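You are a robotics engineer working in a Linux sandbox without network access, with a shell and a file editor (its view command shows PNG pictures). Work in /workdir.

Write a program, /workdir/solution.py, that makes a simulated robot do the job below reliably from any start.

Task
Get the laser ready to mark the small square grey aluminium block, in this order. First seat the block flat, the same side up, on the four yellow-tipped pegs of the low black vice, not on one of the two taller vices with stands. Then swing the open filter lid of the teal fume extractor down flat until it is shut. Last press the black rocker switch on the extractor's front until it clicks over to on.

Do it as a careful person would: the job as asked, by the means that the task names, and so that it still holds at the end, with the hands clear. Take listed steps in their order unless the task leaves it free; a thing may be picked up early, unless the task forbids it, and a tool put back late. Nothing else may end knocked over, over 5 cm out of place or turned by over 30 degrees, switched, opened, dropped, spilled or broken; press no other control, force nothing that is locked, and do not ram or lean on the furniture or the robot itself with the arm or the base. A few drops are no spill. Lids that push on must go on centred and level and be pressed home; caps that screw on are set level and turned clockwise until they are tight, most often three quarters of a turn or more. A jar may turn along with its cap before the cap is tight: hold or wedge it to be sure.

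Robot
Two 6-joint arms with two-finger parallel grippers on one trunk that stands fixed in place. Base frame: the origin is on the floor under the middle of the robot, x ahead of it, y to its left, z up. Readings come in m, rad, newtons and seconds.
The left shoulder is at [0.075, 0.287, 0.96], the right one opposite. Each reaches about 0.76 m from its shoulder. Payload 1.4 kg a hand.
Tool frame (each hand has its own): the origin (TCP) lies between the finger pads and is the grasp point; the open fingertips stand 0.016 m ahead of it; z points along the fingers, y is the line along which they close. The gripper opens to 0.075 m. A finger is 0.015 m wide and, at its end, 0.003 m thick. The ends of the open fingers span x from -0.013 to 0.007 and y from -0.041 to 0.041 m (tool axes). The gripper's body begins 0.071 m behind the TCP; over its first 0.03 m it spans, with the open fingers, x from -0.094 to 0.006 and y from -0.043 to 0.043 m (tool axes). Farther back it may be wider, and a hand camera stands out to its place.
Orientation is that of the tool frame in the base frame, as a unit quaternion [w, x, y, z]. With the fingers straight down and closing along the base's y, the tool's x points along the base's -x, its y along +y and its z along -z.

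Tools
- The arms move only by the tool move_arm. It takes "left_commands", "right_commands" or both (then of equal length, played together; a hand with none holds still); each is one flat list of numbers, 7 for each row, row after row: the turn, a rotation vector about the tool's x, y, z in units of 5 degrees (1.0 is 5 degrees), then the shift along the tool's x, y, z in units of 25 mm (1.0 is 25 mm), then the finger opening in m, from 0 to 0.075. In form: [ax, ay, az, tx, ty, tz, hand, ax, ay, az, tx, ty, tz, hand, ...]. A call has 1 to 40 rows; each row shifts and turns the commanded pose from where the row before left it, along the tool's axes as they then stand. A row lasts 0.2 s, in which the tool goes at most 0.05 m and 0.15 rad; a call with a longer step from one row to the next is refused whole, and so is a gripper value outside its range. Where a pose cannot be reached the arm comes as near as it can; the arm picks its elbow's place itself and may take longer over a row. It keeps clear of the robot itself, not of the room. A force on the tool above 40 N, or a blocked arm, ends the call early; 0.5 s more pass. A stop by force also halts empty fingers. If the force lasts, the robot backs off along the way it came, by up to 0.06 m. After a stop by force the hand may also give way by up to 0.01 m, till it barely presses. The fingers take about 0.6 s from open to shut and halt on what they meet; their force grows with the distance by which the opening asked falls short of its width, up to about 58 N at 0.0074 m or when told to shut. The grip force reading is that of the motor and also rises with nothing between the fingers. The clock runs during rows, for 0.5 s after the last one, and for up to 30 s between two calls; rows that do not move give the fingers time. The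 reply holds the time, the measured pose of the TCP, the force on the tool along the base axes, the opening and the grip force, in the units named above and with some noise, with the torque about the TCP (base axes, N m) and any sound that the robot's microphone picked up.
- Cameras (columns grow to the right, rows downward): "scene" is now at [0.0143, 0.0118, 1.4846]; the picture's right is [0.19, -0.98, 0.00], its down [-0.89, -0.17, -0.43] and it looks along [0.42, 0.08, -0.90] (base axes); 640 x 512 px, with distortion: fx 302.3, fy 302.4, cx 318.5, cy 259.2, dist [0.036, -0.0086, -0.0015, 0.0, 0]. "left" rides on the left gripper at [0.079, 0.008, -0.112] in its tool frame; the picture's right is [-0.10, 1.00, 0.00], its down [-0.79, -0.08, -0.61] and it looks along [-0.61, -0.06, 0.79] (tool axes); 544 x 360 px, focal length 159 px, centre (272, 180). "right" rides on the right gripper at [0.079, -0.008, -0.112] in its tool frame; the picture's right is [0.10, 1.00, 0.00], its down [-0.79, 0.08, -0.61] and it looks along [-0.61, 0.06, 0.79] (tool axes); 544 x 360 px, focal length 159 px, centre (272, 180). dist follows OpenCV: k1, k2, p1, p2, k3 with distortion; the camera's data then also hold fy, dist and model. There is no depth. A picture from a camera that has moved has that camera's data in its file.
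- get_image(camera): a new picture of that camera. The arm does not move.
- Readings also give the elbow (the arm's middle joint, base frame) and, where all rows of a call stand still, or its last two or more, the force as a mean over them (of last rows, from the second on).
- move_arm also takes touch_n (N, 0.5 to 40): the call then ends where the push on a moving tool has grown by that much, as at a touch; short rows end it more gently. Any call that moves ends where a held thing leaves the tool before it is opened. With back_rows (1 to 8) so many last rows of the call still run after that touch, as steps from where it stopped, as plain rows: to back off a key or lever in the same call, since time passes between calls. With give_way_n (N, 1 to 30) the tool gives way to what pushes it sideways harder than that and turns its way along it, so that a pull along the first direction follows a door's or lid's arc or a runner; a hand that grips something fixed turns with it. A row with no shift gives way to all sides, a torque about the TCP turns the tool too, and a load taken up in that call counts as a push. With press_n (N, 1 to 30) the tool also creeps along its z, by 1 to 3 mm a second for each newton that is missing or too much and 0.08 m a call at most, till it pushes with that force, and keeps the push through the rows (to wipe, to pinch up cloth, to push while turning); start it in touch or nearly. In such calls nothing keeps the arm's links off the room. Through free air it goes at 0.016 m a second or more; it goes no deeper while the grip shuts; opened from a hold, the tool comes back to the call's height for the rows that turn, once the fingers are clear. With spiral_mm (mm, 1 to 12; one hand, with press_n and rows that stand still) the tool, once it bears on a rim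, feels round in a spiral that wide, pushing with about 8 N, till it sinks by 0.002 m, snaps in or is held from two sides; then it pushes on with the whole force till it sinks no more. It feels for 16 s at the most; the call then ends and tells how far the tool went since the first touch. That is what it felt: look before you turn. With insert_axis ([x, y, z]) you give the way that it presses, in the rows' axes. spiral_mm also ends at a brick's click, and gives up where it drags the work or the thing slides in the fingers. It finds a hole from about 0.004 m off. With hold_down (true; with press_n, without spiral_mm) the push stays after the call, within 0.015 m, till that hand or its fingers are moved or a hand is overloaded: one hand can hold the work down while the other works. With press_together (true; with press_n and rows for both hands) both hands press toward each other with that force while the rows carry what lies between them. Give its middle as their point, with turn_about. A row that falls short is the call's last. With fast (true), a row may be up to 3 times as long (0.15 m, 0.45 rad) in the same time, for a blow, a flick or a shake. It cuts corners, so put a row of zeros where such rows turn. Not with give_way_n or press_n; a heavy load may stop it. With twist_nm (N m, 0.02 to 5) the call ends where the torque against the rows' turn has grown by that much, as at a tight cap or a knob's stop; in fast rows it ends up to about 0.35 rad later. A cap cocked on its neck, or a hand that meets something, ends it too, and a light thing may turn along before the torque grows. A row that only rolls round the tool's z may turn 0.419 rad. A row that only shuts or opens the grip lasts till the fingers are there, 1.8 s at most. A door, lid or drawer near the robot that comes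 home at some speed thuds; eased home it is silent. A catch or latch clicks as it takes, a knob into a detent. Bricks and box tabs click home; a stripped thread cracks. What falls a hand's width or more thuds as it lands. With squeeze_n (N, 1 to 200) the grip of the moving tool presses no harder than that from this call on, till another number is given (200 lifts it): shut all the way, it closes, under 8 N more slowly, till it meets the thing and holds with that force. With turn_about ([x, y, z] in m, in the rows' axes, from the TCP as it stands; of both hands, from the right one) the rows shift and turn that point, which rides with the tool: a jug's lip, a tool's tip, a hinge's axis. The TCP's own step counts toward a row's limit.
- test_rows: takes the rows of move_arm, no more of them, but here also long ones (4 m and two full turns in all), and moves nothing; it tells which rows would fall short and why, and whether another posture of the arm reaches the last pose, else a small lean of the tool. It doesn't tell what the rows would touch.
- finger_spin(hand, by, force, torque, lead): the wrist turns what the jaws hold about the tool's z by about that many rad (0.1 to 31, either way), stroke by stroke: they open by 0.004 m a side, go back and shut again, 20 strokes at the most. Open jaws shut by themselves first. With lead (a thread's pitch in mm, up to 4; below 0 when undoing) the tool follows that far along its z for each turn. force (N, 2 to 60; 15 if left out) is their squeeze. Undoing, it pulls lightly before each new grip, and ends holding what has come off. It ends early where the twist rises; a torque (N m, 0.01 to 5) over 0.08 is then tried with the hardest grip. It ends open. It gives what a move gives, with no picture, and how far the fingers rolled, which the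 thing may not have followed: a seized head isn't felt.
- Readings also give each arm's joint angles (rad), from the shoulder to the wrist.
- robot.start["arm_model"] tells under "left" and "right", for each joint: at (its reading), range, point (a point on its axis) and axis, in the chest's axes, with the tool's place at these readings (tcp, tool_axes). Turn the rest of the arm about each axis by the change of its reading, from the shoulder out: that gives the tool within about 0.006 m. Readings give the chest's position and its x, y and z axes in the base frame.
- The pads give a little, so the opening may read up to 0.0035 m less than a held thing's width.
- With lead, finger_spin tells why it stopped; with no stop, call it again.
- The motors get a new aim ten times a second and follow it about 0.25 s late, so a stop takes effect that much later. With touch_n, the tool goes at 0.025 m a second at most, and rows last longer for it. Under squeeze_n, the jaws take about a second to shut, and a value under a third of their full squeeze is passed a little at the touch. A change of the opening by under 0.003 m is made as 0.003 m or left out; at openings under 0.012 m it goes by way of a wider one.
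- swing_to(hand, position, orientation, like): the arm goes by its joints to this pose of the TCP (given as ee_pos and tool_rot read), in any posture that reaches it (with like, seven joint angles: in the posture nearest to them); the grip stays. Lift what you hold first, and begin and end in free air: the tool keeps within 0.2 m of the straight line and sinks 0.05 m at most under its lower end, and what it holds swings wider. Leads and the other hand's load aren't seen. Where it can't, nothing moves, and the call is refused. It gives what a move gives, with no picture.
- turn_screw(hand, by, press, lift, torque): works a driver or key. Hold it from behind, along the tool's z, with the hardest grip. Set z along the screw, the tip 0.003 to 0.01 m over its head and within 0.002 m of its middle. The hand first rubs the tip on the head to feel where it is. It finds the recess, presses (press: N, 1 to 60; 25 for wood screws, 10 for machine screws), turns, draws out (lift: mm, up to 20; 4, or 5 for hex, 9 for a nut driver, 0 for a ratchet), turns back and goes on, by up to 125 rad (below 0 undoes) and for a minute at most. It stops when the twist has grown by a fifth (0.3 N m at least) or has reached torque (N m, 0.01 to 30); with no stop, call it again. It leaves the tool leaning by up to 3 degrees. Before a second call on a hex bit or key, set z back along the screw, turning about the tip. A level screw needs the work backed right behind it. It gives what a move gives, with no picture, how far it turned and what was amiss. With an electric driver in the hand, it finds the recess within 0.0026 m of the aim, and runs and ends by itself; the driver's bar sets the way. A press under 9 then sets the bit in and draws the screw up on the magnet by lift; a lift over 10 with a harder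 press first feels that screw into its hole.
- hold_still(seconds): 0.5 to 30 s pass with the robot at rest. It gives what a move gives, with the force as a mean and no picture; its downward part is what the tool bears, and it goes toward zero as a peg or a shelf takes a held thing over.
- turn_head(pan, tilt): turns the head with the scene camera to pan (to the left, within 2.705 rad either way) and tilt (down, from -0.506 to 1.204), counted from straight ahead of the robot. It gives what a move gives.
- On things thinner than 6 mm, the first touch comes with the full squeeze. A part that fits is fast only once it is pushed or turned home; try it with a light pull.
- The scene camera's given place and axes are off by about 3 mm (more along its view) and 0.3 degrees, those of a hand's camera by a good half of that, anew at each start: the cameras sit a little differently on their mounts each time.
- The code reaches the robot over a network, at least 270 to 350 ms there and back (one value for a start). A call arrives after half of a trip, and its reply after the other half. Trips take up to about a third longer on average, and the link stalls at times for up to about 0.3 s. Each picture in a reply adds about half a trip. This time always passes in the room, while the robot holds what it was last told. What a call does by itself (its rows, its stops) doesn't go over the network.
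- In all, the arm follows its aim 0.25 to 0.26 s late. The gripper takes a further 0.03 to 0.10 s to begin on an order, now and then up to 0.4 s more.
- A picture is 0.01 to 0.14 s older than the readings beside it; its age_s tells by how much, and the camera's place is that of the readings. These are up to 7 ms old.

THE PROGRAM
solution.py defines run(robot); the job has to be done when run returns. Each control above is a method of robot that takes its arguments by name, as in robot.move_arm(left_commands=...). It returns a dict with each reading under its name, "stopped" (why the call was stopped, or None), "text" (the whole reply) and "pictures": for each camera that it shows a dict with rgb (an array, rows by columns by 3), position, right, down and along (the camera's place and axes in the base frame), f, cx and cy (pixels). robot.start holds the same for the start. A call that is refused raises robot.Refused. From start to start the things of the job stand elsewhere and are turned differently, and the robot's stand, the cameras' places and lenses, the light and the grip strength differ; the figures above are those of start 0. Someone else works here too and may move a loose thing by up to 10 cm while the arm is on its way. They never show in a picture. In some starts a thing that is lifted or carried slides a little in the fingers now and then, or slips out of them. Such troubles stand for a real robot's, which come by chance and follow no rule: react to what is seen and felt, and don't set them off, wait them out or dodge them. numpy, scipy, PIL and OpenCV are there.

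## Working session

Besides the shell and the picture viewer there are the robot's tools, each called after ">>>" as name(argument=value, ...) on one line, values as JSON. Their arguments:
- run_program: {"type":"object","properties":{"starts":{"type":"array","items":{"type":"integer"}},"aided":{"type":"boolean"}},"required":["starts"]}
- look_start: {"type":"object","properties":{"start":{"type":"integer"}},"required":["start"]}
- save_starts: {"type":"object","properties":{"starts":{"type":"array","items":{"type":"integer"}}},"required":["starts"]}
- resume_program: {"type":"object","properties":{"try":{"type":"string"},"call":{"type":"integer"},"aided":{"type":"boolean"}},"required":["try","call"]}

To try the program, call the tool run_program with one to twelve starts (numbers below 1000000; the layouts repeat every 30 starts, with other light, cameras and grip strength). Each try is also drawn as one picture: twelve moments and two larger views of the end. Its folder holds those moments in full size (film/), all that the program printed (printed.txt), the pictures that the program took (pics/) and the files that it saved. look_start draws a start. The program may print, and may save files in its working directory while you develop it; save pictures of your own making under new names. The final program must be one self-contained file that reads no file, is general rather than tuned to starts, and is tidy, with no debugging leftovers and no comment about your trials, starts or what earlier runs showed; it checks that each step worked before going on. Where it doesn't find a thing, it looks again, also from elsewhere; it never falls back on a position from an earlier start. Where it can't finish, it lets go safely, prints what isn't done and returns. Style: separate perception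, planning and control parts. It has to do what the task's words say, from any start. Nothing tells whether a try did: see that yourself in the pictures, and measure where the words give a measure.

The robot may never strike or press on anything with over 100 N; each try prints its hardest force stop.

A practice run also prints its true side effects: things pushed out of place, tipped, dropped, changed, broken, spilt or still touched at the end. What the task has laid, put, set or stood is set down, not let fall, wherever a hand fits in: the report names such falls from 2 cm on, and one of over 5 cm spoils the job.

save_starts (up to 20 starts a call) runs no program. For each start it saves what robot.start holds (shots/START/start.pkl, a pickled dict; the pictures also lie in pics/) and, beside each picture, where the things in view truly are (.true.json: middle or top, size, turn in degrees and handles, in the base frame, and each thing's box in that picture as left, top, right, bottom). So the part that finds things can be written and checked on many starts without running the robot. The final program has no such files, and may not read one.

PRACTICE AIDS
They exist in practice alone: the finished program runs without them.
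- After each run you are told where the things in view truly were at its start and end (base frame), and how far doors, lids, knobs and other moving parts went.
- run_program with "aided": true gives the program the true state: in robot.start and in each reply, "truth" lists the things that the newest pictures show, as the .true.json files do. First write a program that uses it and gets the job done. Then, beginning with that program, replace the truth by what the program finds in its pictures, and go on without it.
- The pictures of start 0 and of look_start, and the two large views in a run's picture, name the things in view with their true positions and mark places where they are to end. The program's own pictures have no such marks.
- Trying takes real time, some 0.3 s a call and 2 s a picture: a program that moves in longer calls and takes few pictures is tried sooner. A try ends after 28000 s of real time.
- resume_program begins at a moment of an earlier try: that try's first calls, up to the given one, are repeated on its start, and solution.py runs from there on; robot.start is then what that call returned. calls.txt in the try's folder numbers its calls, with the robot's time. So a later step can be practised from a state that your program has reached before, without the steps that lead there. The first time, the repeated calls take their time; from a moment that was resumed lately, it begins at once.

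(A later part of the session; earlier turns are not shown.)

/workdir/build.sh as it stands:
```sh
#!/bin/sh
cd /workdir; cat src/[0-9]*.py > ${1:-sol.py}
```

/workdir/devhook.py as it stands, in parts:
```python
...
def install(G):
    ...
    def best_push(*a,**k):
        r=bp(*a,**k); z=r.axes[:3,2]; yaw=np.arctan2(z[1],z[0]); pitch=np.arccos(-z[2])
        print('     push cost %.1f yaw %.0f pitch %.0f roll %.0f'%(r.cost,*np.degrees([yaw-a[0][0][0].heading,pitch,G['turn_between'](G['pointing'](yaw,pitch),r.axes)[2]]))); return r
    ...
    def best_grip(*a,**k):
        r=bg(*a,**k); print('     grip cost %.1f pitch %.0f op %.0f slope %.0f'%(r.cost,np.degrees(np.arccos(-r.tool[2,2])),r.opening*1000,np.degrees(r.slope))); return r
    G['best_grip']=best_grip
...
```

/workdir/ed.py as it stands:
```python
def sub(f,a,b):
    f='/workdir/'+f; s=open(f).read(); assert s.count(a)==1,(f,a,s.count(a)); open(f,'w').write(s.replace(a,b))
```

```bash
cd /workdir && cat src/45_crew* src/50_block* src/60_lid* src/70_switch* src/90_run*
```

```text
HEAD_TILT = 0.9
HEAD_SWEEP = ((0, 0), (0.45, -0.1), (-0.45, -0.1), (0, 0.2), (1.0, 0), (-1.0, 0))
HAND_SWEEP = ((0.03, -0.3, 0.03), (-0.05, 0.25, 0.03), (-0.05, 0, 0.03))


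class Crew:
    """Arms, eyes and what is known of the room, working together."""

    def __init__(self, robot):
        self.link = Link(robot)
        self.scene = Scene()
        self.arms = [Arm(self.link, hand) for hand in ('left', 'right')]
        self.eyes = Eyes(self.link, self.arms, self.scene)

    def other(self, arm):
        return self.arms[arm is self.arms[0]]

    def space(self, arm, *without):
        station, boxes = self.scene.frame(STATION), self.scene.solids(without)
        if not (self.scene.knows(EXTRACTOR) and self.scene.knows(VICE)):
            boxes.append(UNSEEN.placed(station))
        return Space(arm.model, boxes, yaw_of(station), self.other(arm).parts(),
                     max(arm.opening, arm.width), arm.load)

    def travel(self, arm, tool, margin):
        """Go to a pose through free air. False if there is no way."""
        goal, space = arm.model.solve(tool), self.space(arm)
        routes = (space.route(arm.joints, goal, share * margin) for share in (1, 0.65, 0.35))
        route = arm.model.slack(goal) > 0 and next(filter(None, routes), None)
        if not route:
            return False
        arm.resting = False
        if not arm.follow(route):
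            raise Trouble('the %s arm met something on its way' % arm.hand)
        return True

    def rest(self, *arms):
        """Draw arms back to where they neither touch nor hide anything."""
        sights = place(self.scene.frame(STATION),
                       grid((-0.15, -0.05, 0.05), np.arange(-0.42, 0.35, 0.04), (0.02,)))
        for arm in (arm for arm in arms if not arm.resting):
            tools = resting_poses(self.space(arm), arm.joints, self.eyes.head_place, sights)
            if not any(self.travel(arm, tool, 0.03) for tool in tools[:6]):
                raise Trouble('there is no free way back for the %s arm' % arm.hand)
            arm.resting = True

    def vantages(self, arm, point, distance, count):
        """Take the hand to one view of a point after another."""
        self.rest(self.other(arm))
        tools = islice(viewpoints(self.space(arm), point, distance), count)
        return (tool for tool in tools if self.travel(arm, tool, 0.025))

    def head_surveys(self):
        """Readings of the head's picture: toward the station first, then all round."""
        pan = self.link.readings['head pan, tilt'][0]
        if self.eyes.station_pan is not None:
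            pan = self.eyes.station_pan
        for more_pan, more_tilt in HEAD_SWEEP:
            yield self.eyes.from_head(pan + more_pan, HEAD_TILT + more_tilt)

    def desk_surveys(self):
        """Readings of pictures of the desk: from the head first, then from the hands."""
        self.rest(*self.arms)
        yield from islice(self.head_surveys(), 4)
        for point in place(self.scene.frame(STATION), HAND_SWEEP):
            arm = min(self.arms, key=lambda arm: np.linalg.norm(origin(arm.model.mount) - point))
            for _ in self.vantages(arm, point, 0.22, 2):
                yield self.eyes.from_hand(arm)

    def find_station(self):
        self.scene.forget(STATION)
        if not any(survey.find(STATION) for survey in self.head_surveys()):
            raise Trouble('the laser station is nowhere to be seen')
        frame = self.scene.frame(STATION)
        self.scene.note(STATION, Placement(frame, doubt(1e-4, 1e-4, 0.01, 0.01)))
        self.eyes.station_pan = np.arctan2(frame[1, 3] - 0.1, frame[0, 3])

    def scan(self, *kinds):
        """Search the whole desk for these things."""
        for survey in self.desk_surveys():
            kinds = [kind for kind in kinds if not (survey.oriented and survey.find(kind))]
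            survey.close()
            if not kinds:
                return
        raise Trouble('could not find the ' + kinds[0].name)

    def get_bearings(self):
        self.find_station()
        self.rest(*self.arms)
        self.find_station()
        self.scan(EXTRACTOR, VICE)

    def look(self, arm, *kinds):
        """Take a picture with the hand. Gives its reading if it shows all of these things."""
        survey = self.eyes.from_hand(arm)
        found = all([survey.locate(kind) for kind in kinds])
        if arm.load is not None:
            arm.load = survey.held_block(arm.load)
        survey.close()
        return survey if found else None

    def close_looks(self, arm, kind, point=(0, 0, 0)):
        """Readings that show a point of a thing, from one side after another."""
        vantages = self.vantages(arm, place(self.scene.frame(kind), point), 0.11, 3)
        return filter(None, (self.look(arm, kind) for _ in vantages))

    def sightings(self, arm, kind, point):
        """The same; but if the thing has been moved, it is searched for."""
        yield from self.close_looks(arm, kind, point)
        self.scan(kind)
        yield from self.close_looks(arm, kind, point)


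# =============================================================================
# Step 1: the block
# =============================================================================

HOVER = 0.022
MOST_CRAMP = 100


def seat_of(scene):
    return scene.frame(VICE) @ pose((0, 0, BLOCK_HALF[2]))


def lies_at(block, wanted, within, degrees):
    distance, angle = gap_between(aligned(block, wanted), wanted)
    return distance < within and angle < np.radians(degrees)


def plan_grip(crew, arm):
    return best_grip(crew.space(arm, 'block'), crew.scene.frame(BLOCK), seat_of(crew.scene))


def find_block(crew):
    """Get a close look at the block, wherever it now lies. Gives the arm that suits it."""
    scene = crew.scene
    for _ in range(5):
        if not scene.knows(BLOCK):
            crew.scan(BLOCK)
        expected = scene.frame(BLOCK)
        arm = min(crew.arms, key=lambda arm: plan_grip(crew, arm).cost)
        if not any(crew.close_looks(arm, BLOCK)):
            scene.forget(BLOCK)
        elif lies_at(scene.frame(BLOCK), expected, 0.015, 46):
            return arm
    raise Trouble('could not get a close look at the aluminium block')


def close_in(crew, arm, grip):
    """Bring the open fingers round the block, by sight. False if it isn't where it was."""
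    planned = crew.scene.frame(BLOCK)

    def sighted_tool():
        if crew.look(arm, BLOCK) and lies_at(crew.scene.frame(BLOCK), planned, 0.008, 10):
            return aligned(crew.scene.frame(BLOCK), planned) @ grip.tool

    for distance in (HOVER, 0):
        tool = sighted_tool()
        if tool is None:
            return False
        miss = arm.creep_to(backed_off(tool, distance, grip.slope), 0.004, 0.0015 if distance else 0.003)
    if miss > 0.005:
        # A fingertip stands on the rim of a narrow gap: feel for the gap to either side.
        for aside in (-0.003, 0.003, 0):
            arm.glide([arm.joints_for(tool @ pose((0, aside, 0)))] * 2, 0.002)
        miss = gap_between(arm.tool, tool)[0]
    return miss < 0.005 and sighted_tool() is not None


def pick_up(crew, arm):
    """True if the block is in the hand and lifted."""
    grip = plan_grip(crew, arm)
    hover = backed_off(crew.scene.frame(BLOCK) @ grip.tool, APPROACH, grip.slope)
    arm.opening = grip.opening
    if grip.cost > MOST_CRAMP or not crew.travel(arm, hover, 0.012):
        crew.scene.forget(BLOCK)
        return False
    if close_in(crew, arm, grip):
        arm.grip(0)
        if arm.grips_block:
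            arm.load = squared_up(inverse(arm.tool) @ crew.scene.frame(BLOCK))
            crew.scene.forget(BLOCK)
        else:
            arm.grip(grip.opening)
    arm.back_out(hover)
    if arm.load is not None:
        crew.look(arm)
    return arm.load is not None


def lower_block(crew, arm):
    """Lower the block from above the vice, by sight. True if it then meets the pegs."""
    def sighted_seat(sideways, upward):
        if crew.look(arm, VICE):
            block = arm.tool @ arm.load
            seat = aligned(seat_of(crew.scene), block)
            x, y, z = place(inverse(seat), origin(block))
            if np.hypot(x, y) < sideways and abs(z) < upward and gap_between(block, seat)[1] < 0.25:
                return seat

    for height, step, within in ((0.015, 0.004, 0.002), (0.006, 0.0025, 0.0015), (-0.001, 0.002, 0.006)):
        seat = sighted_seat(0.06, 0.06)
        if seat is None:
            return False
        arm.creep_to(shifted(seat, (0, 0, height)) @ inverse(arm.load), step, within)
    return sighted_seat(0.0045, 0.006) is not None


def hover_over(crew, arm, spots):
    """Carry the block to just above the roomiest of these poses for it. False if there is no way."""
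    tools = (spots[:, None] @ upright(0, 0, 0, np.arange(4) * np.pi / 2)).reshape(-1, 4, 4) @ inverse(arm.load)
    space = crew.space(arm)
    costs = cramp_on_way(space.opened(RELEASE_OPENING), tools, SEAT_SLOPE)
    hovers = backed_off(tools[costs.argmin()], APPROACH, vec(0, 0.35, 0.7))
    hover = hovers[space.room(arm.model.solve(hovers)).clip(max=0.025).argmax()]
    return costs.min() < MOST_CRAMP and crew.travel(arm, hover, 0.028)


def release(crew, arm):
    crew.scene.note_let_go(arm.tool @ arm.load, doubt(0.002, 0.001, 2, 2))
    arm.load = None
    arm.grip(RELEASE_OPENING)
    arm.slide_to(backed_off(arm.tool, APPROACH, SEAT_SLOPE))


def set_aside(crew, arm):
    """Set the block down on a free part of the white tile."""
    x, y = grid((-0.12, -0.08, -0.04), spread(0.07, 0.035)).T
    spots = crew.scene.frame(STATION) @ upright(x, y, TILE_TOP + BLOCK_HALF[2], 0)
    neighbours = crew.scene.solids(without=['tile', 'plate', 'desk'])
    spots = spots[distances(neighbours, origin(spots)).min(-1) > 0.04]
    if not (len(spots) and hover_over(crew, arm, spots)):
        raise Trouble('there is no free place to set the block down')
    crew.look(arm)
    height = origin(arm.tool @ arm.load)[2] - origin(spots)[0, 2]
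    arm.creep_to(shifted(arm.tool, (0, 0, -height - 0.001)), 0.004, 0.006)
    release(crew, arm)


def put_down(crew, arm):
    """Set the block on the pegs and let go. If that can't be done, set it aside for a new grip."""
    for attempt in range(4):
        if attempt == 2:
            crew.scan(VICE)
        if attempt < 3 and hover_over(crew, arm, seat_of(crew.scene)[None]) and lower_block(crew, arm):
            return release(crew, arm)
    set_aside(crew, arm)


def is_seated(crew, arm):
    """Does the block lie flat on the middle of the pegs? In doubt, both are seen in one picture."""
    def lies_within(distance, degrees):
        return lies_at(crew.scene.frame(BLOCK), seat_of(crew.scene), distance, degrees)

    if lies_within(0.02, 15) and not lies_within(0.004, 8):
        for kind in (VICE, BLOCK):
            crew.scene.placement(kind).loosen(doubt(0.005, 0, 0, 2))
        crew.look(arm, VICE, BLOCK)
    return lies_within(0.006, 8)


def seat_block(crew):
    """A block that has fallen is taken up again, however well it seems to lie."""
    fallen = False
    for _ in range(10):
        arm = find_block(crew)
        if not fallen and is_seated(crew, arm):
            return
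        try:
            if pick_up(crew, arm):
                put_down(crew, arm)
                fallen = False
        except Slipped as slip:
            crew.scene.note_let_go(slip.block, doubt(0.004, 0.002, 8, 8))
            fallen = True
    raise Trouble('the block could not be seated')


def check_block(crew):
    """See that the block hasn't left its seat meanwhile."""
    crew.rest(*crew.arms)
    if not any(survey.oriented and survey.track(BLOCK) for survey in islice(crew.head_surveys(), 3)):
        seat_block(crew)


# =============================================================================
# Step 2: the lid
# =============================================================================

MOST_FORCE = 32
STANDOFF = 0.06
NEARLY_SHUT = np.radians(10)


def lid_point(extractor, angle, standoff):
    return place(lid_frame(extractor, angle), LID_GRIP + (0, 0, standoff))


def angle_under(extractor, tip):
    """The angle that the lid has if the fingertips lie on it."""
    ends = vec(place(inverse(extractor), tip), LID_GRIP + (0, 0, 0.003)) - HINGE
    return np.subtract(*np.arctan2(ends[:, 2], ends[:, 1]))


def plan_stroke(crew, arm):
    """The angle to push the lid to next, and how. It is swung from the side, where there is
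    little room, and then pressed home from above."""
    start, extractor = crew.scene.lid_angle, crew.scene.frame(EXTRACTOR)
    space = crew.space(arm, 'lid').opened(0)

    def stroke(end):
        legs = [(space.beside(LID_SOLID.placed(lid_frame(extractor, angle))), lid_point(extractor, angle, 0.01))
                for angle in np.linspace(start, end, 3)]
        push = best_push(legs, vec(0, 0, -1), 0 if end else 80)
        return push._replace(cost=push.cost + 10 * end), end

    ends = (NEARLY_SHUT, start / 2) if start > 2.5 * NEARLY_SHUT else (0,)
    return min(map(stroke, ends), key=lambda plan: plan[0].cost)


def see_lid(crew, arm):
    """Bring the lid's angle up to date: from where the hand is, else from further off."""
    here = None if arm.resting else crew.look(arm, EXTRACTOR)
    for survey in chain(filter(None, [here]), crew.sightings(arm, EXTRACTOR, LID_GRIP)):
        angle = survey.lid_angle()
        if angle is not None:
            crew.scene.lid_angle = angle
            return
    raise Trouble('could not see the filter lid')


def reach_to(crew, arm, axes, point_of):
    """Bring the shut fingertips, by sight, to a point that goes with the extractor's frame.
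    False if they haven't got there."""
    def tool(back):
        return aimed(axes, point_of(crew.scene.frame(EXTRACTOR)), FINGERTIP + (0, 0, back))

    if arm.opening:
        arm.grip(0)
    planned = crew.scene.frame(EXTRACTOR)
    if not (crew.travel(arm, tool(STANDOFF), 0.012) and crew.look(arm, EXTRACTOR)
            and lies_at(crew.scene.frame(EXTRACTOR), planned, 0.01, 5)):
        return False
    arm.creep_to(tool(STANDOFF / 2), 0.005)
    crew.look(arm)
    return arm.creep_to(tool(0), 0.005) < 0.004


def draw_back(arm):
    arm.slide_to(arm.tool @ pose((0, 0, -STANDOFF)))


def swing_lid(crew, arm, axes, end):
    """Push the lid round its hinge, no harder than it takes, to an angle or until its catch clicks."""
    scene, clicks, force = crew.scene, crew.link.clicks, 0
    extractor = scene.frame(EXTRACTOR)
    angle = angle_under(extractor, arm.tip)
    while force <= MOST_FORCE and crew.link.clicks == clicks and not (end and angle < end + 0.1):
        before, goal = angle, max(angle - 0.25, end)
        arm.push(aimed(axes, lid_point(extractor, goal, 0.003), FINGERTIP),
                 lid_frame(extractor, goal)[:3, [2]], [-force])
        angle = angle_under(extractor, arm.tip)
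        if np.linalg.norm(arm.tip - lid_point(extractor, angle, 0.003)) > 0.012:
            break
        if angle > before - 0.06:
            force += 2 + force / 6
    scene.lid_angle = np.clip(angle, 0, scene.lid_angle)


def shut_lid(crew):
    scene = crew.scene
    crew.rest(*crew.arms)
    arm = min(crew.arms, key=lambda arm: plan_stroke(crew, arm)[0].cost)
    for _ in range(7):
        see_lid(crew, arm)
        if crew.link.clicks and scene.lid_angle < NEARLY_SHUT:
            scene.lid_angle = 0
            return
        push, end = plan_stroke(crew, arm)
        if reach_to(crew, arm, push.axes, lambda frame: lid_point(frame, scene.lid_angle, 0.01)):
            swing_lid(crew, arm, push.axes, end)
        draw_back(arm)
    raise Trouble('the filter lid did not click shut')


# =============================================================================
# Step 3: the switch
# =============================================================================

# How far above the usual spot to press, and what share of the force to send upward.
ROCKER_PRESSES = ((0, 0.6), (-0.002, 1.0), (0.002, 0.8), (0, 1.0))


def rocker_spot(extractor, rise=0, standoff=0):
    return extractor @ ROCKER_FRAME @ pose((-standoff, 0, rise))


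def plan_press(crew, arm):
    extractor = crew.scene.frame(EXTRACTOR)
    return best_push([(crew.space(arm).opened(0), origin(rocker_spot(extractor, 0, 0.003)))],
                     extractor[:3, 0], 40)


def press_rocker(crew, arm, axes, spot, lift):
    """Lay the fingertips on a spot of the rocker, then press ever harder, inward and upward.
    This ends at its click, or when they slip off or the extractor gives way."""
    tool, clicks = aimed(axes, origin(spot), FINGERTIP), crew.link.clicks
    for count in range(6):
        arm.push(tool, spot[:3, [0]], [1.5])
        if count and abs(place(inverse(spot), arm.tip)[2]) < 0.0015:
            break
    for force in range(3, 16):
        depth, aside, rise = place(inverse(spot), arm.tip)
        if crew.link.clicks > clicks or depth > 0.012 or abs(aside) > 0.007 or rise > 0.01:
            break
        arm.push(tool, spot[:3, [0, 2]], [force, lift * (force - 2)])


def switch_on(crew):
    """The rocker starts at off, and each click takes it over to its other side."""
    scene = crew.scene
    arm = min(crew.arms, key=lambda arm: plan_press(crew, arm).cost + 3 * arm.resting)
    crew.rest(crew.other(arm))
    for attempt, (rise, lift) in enumerate(ROCKER_PRESSES):
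        if crew.link.clicks % 2:
            break
        if attempt:
            any(crew.sightings(arm, EXTRACTOR, LID_GRIP))
        axes = plan_press(crew, arm).axes
        if reach_to(crew, arm, axes, lambda frame: origin(rocker_spot(frame, rise, 0.004))):
            press_rocker(crew, arm, axes, rocker_spot(scene.frame(EXTRACTOR), rise), lift)
        draw_back(arm)
    if not crew.link.clicks % 2:
        raise Trouble('the rocker did not click over')


# =============================================================================
# The job
# =============================================================================

STEPS = (('find the vice and the extractor', Crew.get_bearings),
         ('seat the block on the pegs', seat_block),
         ('shut the filter lid', shut_lid),
         ('switch the extractor on', switch_on),
         ('check that the block is still seated', check_block))


def let_go(crew):
    """Set down what a hand still holds, and draw both hands clear."""
    for arm in crew.arms:
        if arm.load is not None:
            with suppress(Slipped):
                set_aside(crew, arm)
    if crew.scene.knows(STATION):
        crew.rest(*crew.arms)


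def carry_out(crew, step):
    """Do one step. After a mishap, draw back and try it once more."""
    crew.link.clicks = 0
    try:
        step(crew)
    except Trouble:
        let_go(crew)
        step(crew)


def run(robot):
    crew = Crew(robot)
    for index, (_, step) in enumerate(STEPS):
        try:
            carry_out(crew, step)
        except (Trouble, robot.Refused) as trouble:
            print('Stopped: %s. Not done: %s.' % (trouble, '; '.join(name for name, _ in STEPS[index:])))
            break
    else:
        print('The block is seated, the lid is shut and the extractor is on.')
    try:
        let_go(crew)
    except (Trouble, robot.Refused) as trouble:
        print('Not done: draw the hands back (%s).' % trouble)
```

```bash
cd /workdir && rm -rf src_027 && cp -r src src_027 && sed -i 's/pitch=np.arccos(-z\[2\])/pitch=np.arccos(np.clip(-z[2],-1,1))/; s/np.arccos(-r.tool\[2,2\])/np.arccos(np.clip(-r.tool[2,2],-1,1))/' devhook.py && grep -n "arccos" devhook.py | cut -c1-160; ./build.sh; awk 'length>105{print FILENAME":"FNR": "length}' src/*.py; python - <<'E'
import ast,re,collections
src=open('/workdir/sol.py').read()
t=ast.parse(src)
names=collections.Counter(re.findall(r'[A-Za-z_]\w*',src))
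defs=[]
for n in ast.walk(t):
    if isinstance(n,(ast.FunctionDef,ast.ClassDef)): defs.append(n.name)
    if isinstance(n,ast.Assign):
        for x in n.targets:
            for y in ast.walk(x):
                if isinstance(y,ast.Name): defs.append(y.id)
                if isinstance(y,ast.Attribute): defs.append(y.attr)
print([d for d in set(defs) if names[d]<2])
E
python -m pyflakes sol.py; python -m pycodestyle --max-line-length=110 sol.py | head -40; cat ed.py
```

```text
42:        r=bp(*a,**k); z=r.axes[:3,2]; yaw=np.arctan2(z[1],z[0]); pitch=np.arccos(np.clip(-z[2],-1,1))
71:        print('       %s %s q %.2f sup %.2f len %.0f at %s yaw %.1f tilt %.1f %s %s'%('ok ' if r else 'NO ',kind.name,q,su,ln,mm(F[:3,3]),np.degrees(G['yaw_o
89:        r=bg(*a,**k); print('     grip cost %.1f pitch %.0f op %.0f slope %.0f'%(r.cost,np.degrees(np.arccos(np.clip(-r.tool[2,2],-1,1))),r.opening*1000,np.d
94:            B=self.eye@np.linalg.inv(self.camera.mount)@r; x='at %s tilt %.1f'%(mm(B[:3,3]),np.degrees(np.arccos(min(1,B[2,2]))))
src/24_scene.py:145: 109
src/24_scene.py:208: 108
src/24_scene.py:211: 108
src/24_scene.py:212: 106
src/24_scene.py:217: 110
src/30_plan.py:55: 112
src/30_plan.py:180: 111
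src/30_plan.py:186: 110
src/40_control.py:43: 108
src/40_control.py:104: 110
src/40_control.py:160: 112
src/40_control.py:165: 109
src/50_block.py:101: 111
src/60_lid.py:29: 112
[]
def sub(f,a,b):
    f='/workdir/'+f; s=open(f).read(); assert s.count(a)==1,(f,a,s.count(a)); open(f,'w').write(s.replace(a,b))
python3.13: No module named pyflakes
python3.13: No module named pycodestyle
```

```bash
cd /workdir && awk 'length>100{print FILENAME":"FNR": "length": "$0}' src/*.py; for f in src/*.py; do echo "== $f"; head -4 $f | cat -A | cut -c1-80; echo ...; tail -2 $f | cat -A | cut -c1-80; done
```

```text
src/12_looks.py:50: 102:         parts.append(straight_edge((*start, zs[0]), (*start, zs[1]), (side, previous), tint, spacing))
src/12_looks.py:80: 101:     sheet_edge((-0.15, -0.2035, 0.0245), (0.1, -0.2035, 0.0245), (0, -1, 0), LIGHT - RED / 2, 0.008),
src/15_kin.py:32: 104:                      for frame, axis, pivot, sign in zip(frames, JOINT_AXES, JOINT_POINTS, self.signs)))
src/15_kin.py:48: 101:         ahead = np.hypot(wrist[..., 0], wrist[..., 1]) - JOINT_POINTS[1, 0] - neck[0] * np.cos(pitch)
src/15_kin.py:84: 101:         x, y, z = (np.abs(flat[chunk] @ frames[:, axis, :3].T + frames[:, axis, 3]) - halves[:, axis]
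src/20_view.py:41: 101:         return np.stack([x * self.focal[0] + self.centre[0], y * self.focal[1] + self.centre[1]], -1)
src/20_view.py:70: 105:         outward = np.stack([-run[..., 1], run[..., 0]], -1) / np.where(first, length, -length)[..., None]
src/20_view.py:82: 105:             results.append(np.sum(weight * np.tanh(contrast(edges, step)), 1) / (weight.sum(1) + wanted))
src/20_view.py:95: 101:         offset = offsets[best] + 0.25 * (after - before) / np.maximum(2 * top - before - after, 1e-6)
src/22_fit.py:29: 101:         turns = np.radians([0.7, 0.7, 0.7, 2.8, 1.3, 2.2])[:, None] * np.hstack([np.eye(6), -levers])
src/22_fit.py:34: 101:         drift = np.r_[np.radians([0.1, 0.1, 0.1, 0.3, 0.3, 0.3]), [0.001] * 3] * (0.5 + 1.5 * travel)
src/22_fit.py:60: 102:     borders = (distances(boxes, points).T < 0.006) & (np.arange(len(boxes)) < len(own_boxes))[:, None]
src/22_fit.py:115: 101:                  [covariance[np.ix_(part, part)] for part in np.split(np.arange(len(errors)), cuts)],
src/24_scene.py:9: 103: STATION = Kind('laser station', STATION_EDGES, FURNITURE, 0, 0.035, np.radians(spread(75, 5)), 90, 0.6)
src/24_scene.py:92: 103:     return match.supports[-1] * min(1, match.lengths[-1] / (0.4 * kind.least_length)) / TRACKED_SUPPORT
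src/24_scene.py:118: 104:     scatter = np.diag([1, 1, 0, min(2 / size, 1.2 * np.diff(kind.yaws)[0] / kind.step)]) * kind.step / 2
src/24_scene.py:145: 109:         return placement, in_sight(kind.edges, placement.frame, origin(self.eye), own, others + self.carried)
src/24_scene.py:208: 108:             return self.view.agreement(edges, frames, width, 6) + surface_likeness(self.view, BLOCK, frames)
src/24_scene.py:211: 108:         summits, _ = climb(score, candidates, np.diag(doubt(0.004, 0.003, 10, 9)), (4, 3, 3, 2, 2, 1.5), 60)
src/24_scene.py:212: 106:         placements = [Placement(pose(row[:3], row[3:]), doubt(0.004, 0.004, 8, 8)) for row in summits[:6]]
src/24_scene.py:217: 110:         return self.track(kind) or self.oriented and (self.find(kind) or kind is BLOCK and self.find_fallen())
src/24_scene.py:220: 102:         """How far the extractor's lid stands open, to about five degrees; None if it doesn't show."""
src/24_scene.py:223: 101:         scores = np.mean([self.view.agreement(LID_EDGES, frames, width, 5) for width in (1.5, 3)], 0)
src/30_plan.py:55: 112:             centres = np.concatenate([centres, place(self.kinematics.tool(np.nan_to_num(joints)), corners)], -2)
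src/30_plan.py:99: 105:             vias = sorted(vias[self.room(vias) >= margin], key=lambda via: length(start, via, goal))[:50]
src/30_plan.py:168: 103:     at_seat = cramp_on_way(space.opened(RELEASE_OPENING), seat @ grip_pose(sides, pitches), SEAT_SLOPE)
src/30_plan.py:176: 101:         pads = PAD_POINTS + vec(1, -1)[:, None, None, None] * np.outer(opening, (0, 0.5, 0))[:, None]
src/30_plan.py:180: 111:         return -(cramp_on_way(space.opened(opening), block @ tools, slope) + np.interp(pitch, pitches, at_seat)
src/30_plan.py:182: 101:                  + (aside / 0.01) ** 2 + 2 * (pitch - 0.5) ** 2 + sideways ** 2 + (slope - 0.4) ** 2)
src/30_plan.py:186: 110:     summits, merits = climb(merit, candidates, np.diag([0.06, 0.05, 0.003, 0.002, 0.003, 0.15]), range(6), 10)
src/30_plan.py:215: 104:     candidates = grid(legs[0][0].heading + np.radians(spread(45, 15)), np.radians(np.arange(0, 91, 15)),
src/40_control.py:43: 108:         return pose(self.link.readings[self.hand + '_ee_pos'], Rotation.from_quat([x, y, z, w]).as_rotvec())
src/40_control.py:104: 110:             dense += [*np.linspace(start, end, 2 + int(max(travel[0], travel[1] / 5) / step * 1.15))[1:], end]
src/40_control.py:160: 112:                     skin = centres[:, None] + self.BALL_SKIN * (radii[:, None, None] + (0.001 if own else 0.01))
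src/40_control.py:165: 109:         self.link.call('turn_head', pan=float(np.clip(pan, -2.7, 2.7)), tilt=float(np.clip(tilt, -0.5, 1.2)))
src/50_block.py:51: 105:         miss = arm.creep_to(backed_off(tool, distance, grip.slope), 0.004, 0.0015 if distance else 0.003)
src/50_block.py:91: 105:     for height, step, within in ((0.015, 0.004, 0.002), (0.006, 0.0025, 0.0015), (-0.001, 0.002, 0.006)):
src/50_block.py:100: 101:     """Carry the block to just above the roomiest of these poses for it. False if there is no way."""
src/50_block.py:101: 111:     tools = (spots[:, None] @ upright(0, 0, 0, np.arange(4) * np.pi / 2)).reshape(-1, 4, 4) @ inverse(arm.load)
src/50_block.py:135: 103:         if attempt < 3 and hover_over(crew, arm, seat_of(crew.scene)[None]) and lower_block(crew, arm):
src/50_block.py:172: 101:     if not any(survey.oriented and survey.track(BLOCK) for survey in islice(crew.head_surveys(), 3)):
src/60_lid.py:29: 112:         legs = [(space.beside(LID_SOLID.placed(lid_frame(extractor, angle))), lid_point(extractor, angle, 0.01))
src/60_lid.py:71: 103:     """Push the lid round its hinge, no harder than it takes, to an angle or until its catch clicks."""
src/90_run.py:40: 105:             print('Stopped: %s. Not done: %s.' % (trouble, '; '.join(name for name, _ in STEPS[index:])))
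== src/00_head.py
"""Make the laser marker ready: seat the block, shut the filter lid, switch the 
$
The file has five parts: geometry, the shapes of robot and things, perception,$
planning and control. The three steps of the job and run() stand at the end.$
...
    order = np.argsort(-merits)$
    return seeds[order], merits[order]$
== src/10_shapes.py
# =============================================================================$
# Shapes of the robot and of the things (sizes only; places come from pictures)$
# =============================================================================$
$
...
    angle = np.asarray(angle, float)$
    return extractor @ pose(HINGE, np.stack([angle, 0 * angle, 0 * angle], -1)) 
== src/12_looks.py
$
# ---- Outlines. Each solid stands out from its surroundings by a tint: weights 
# green and blue, scaled so that a clear step across its outline gives about 1. 
# also shows by any step in brightness, weighted by its sheen, even between its 
...
    box_edges((-0.001, 0.107), (-0.081, -0.0125), (0.081, 0.0845), TEAL, 0.004,$
              lambda x, y, z: (y > -0.013) & (x > 0)))$
== src/15_kin.py
class Kinematics:$
    """Joint angles, link frames and bulk of one arm; all methods take stacks.$
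$
    The nine errors are by how much the arm truly differs from what its motors r
...
        result[chunk] = outside + np.minimum(np.maximum(np.maximum(x, y), z), 0)
    return result.reshape(np.shape(points)[:-1] + (len(boxes),))$
== src/20_view.py
$
# =============================================================================$
# Perception: pictures, and how well a thing's outline fits them$
# =============================================================================$
...
            results.append(np.sum(seen * np.exp(-misfit), 1) / count)$
        return np.concatenate(results)$
== src/22_fit.py
$
$
class Placement:$
    """Where something rigid is believed to be. Its six errors are a shift along
...
                 [weight * strength * (np.abs(miss[0]) < 1.2) for miss, weight, 
                 [weight for _, weight, _ in found])$
== src/24_scene.py
$
$
# =============================================================================$
# Perception: finding the things and keeping track of them$
...
        """Keep what the picture has taught about its camera."""$
        self.camera.accept(self.errors, self.covariance)$
== src/30_plan.py
$
$
# =============================================================================$
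# Planning: poses and paths that keep clear of the room$
...
    summits, merits = climb(merit, candidates, np.diag([0.1, 0.1, 0.15]), range(
    return Push(-merits[0], pointing(*summits[0]))$
== src/40_control.py
$
$
# =============================================================================$
# Control: the arms and the cameras$
...
        carried = [box.placed(arm.tool @ arm.load) for box in BLOCK.solids if ar
        return Survey(self.scene, view, arm.camera, carried)$
== src/45_crew.py
$
$
HEAD_TILT = 0.9$
HEAD_SWEEP = ((0, 0), (0.45, -0.1), (-0.45, -0.1), (0, 0.2), (1.0, 0), (-1.0, 0)
...
        self.scan(kind)$
        yield from self.close_looks(arm, kind, point)$
== src/50_block.py
$
$
# =============================================================================$
# Step 1: the block$
...
    if not any(survey.oriented and survey.track(BLOCK) for survey in islice(crew
        seat_block(crew)$
== src/60_lid.py
$
$
# =============================================================================$
# Step 2: the lid$
...
        draw_back(arm)$
    raise Trouble('the filter lid did not click shut')$
== src/70_switch.py
$
$
# =============================================================================$
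# Step 3: the switch$
...
    if not crew.link.clicks % 2:$
        raise Trouble('the rocker did not click over')$
== src/90_run.py
$
$
# =============================================================================$
# The job$
...
    except (Trouble, robot.Refused) as trouble:$
        print('Not done: draw the hands back (%s).' % trouble)$
```

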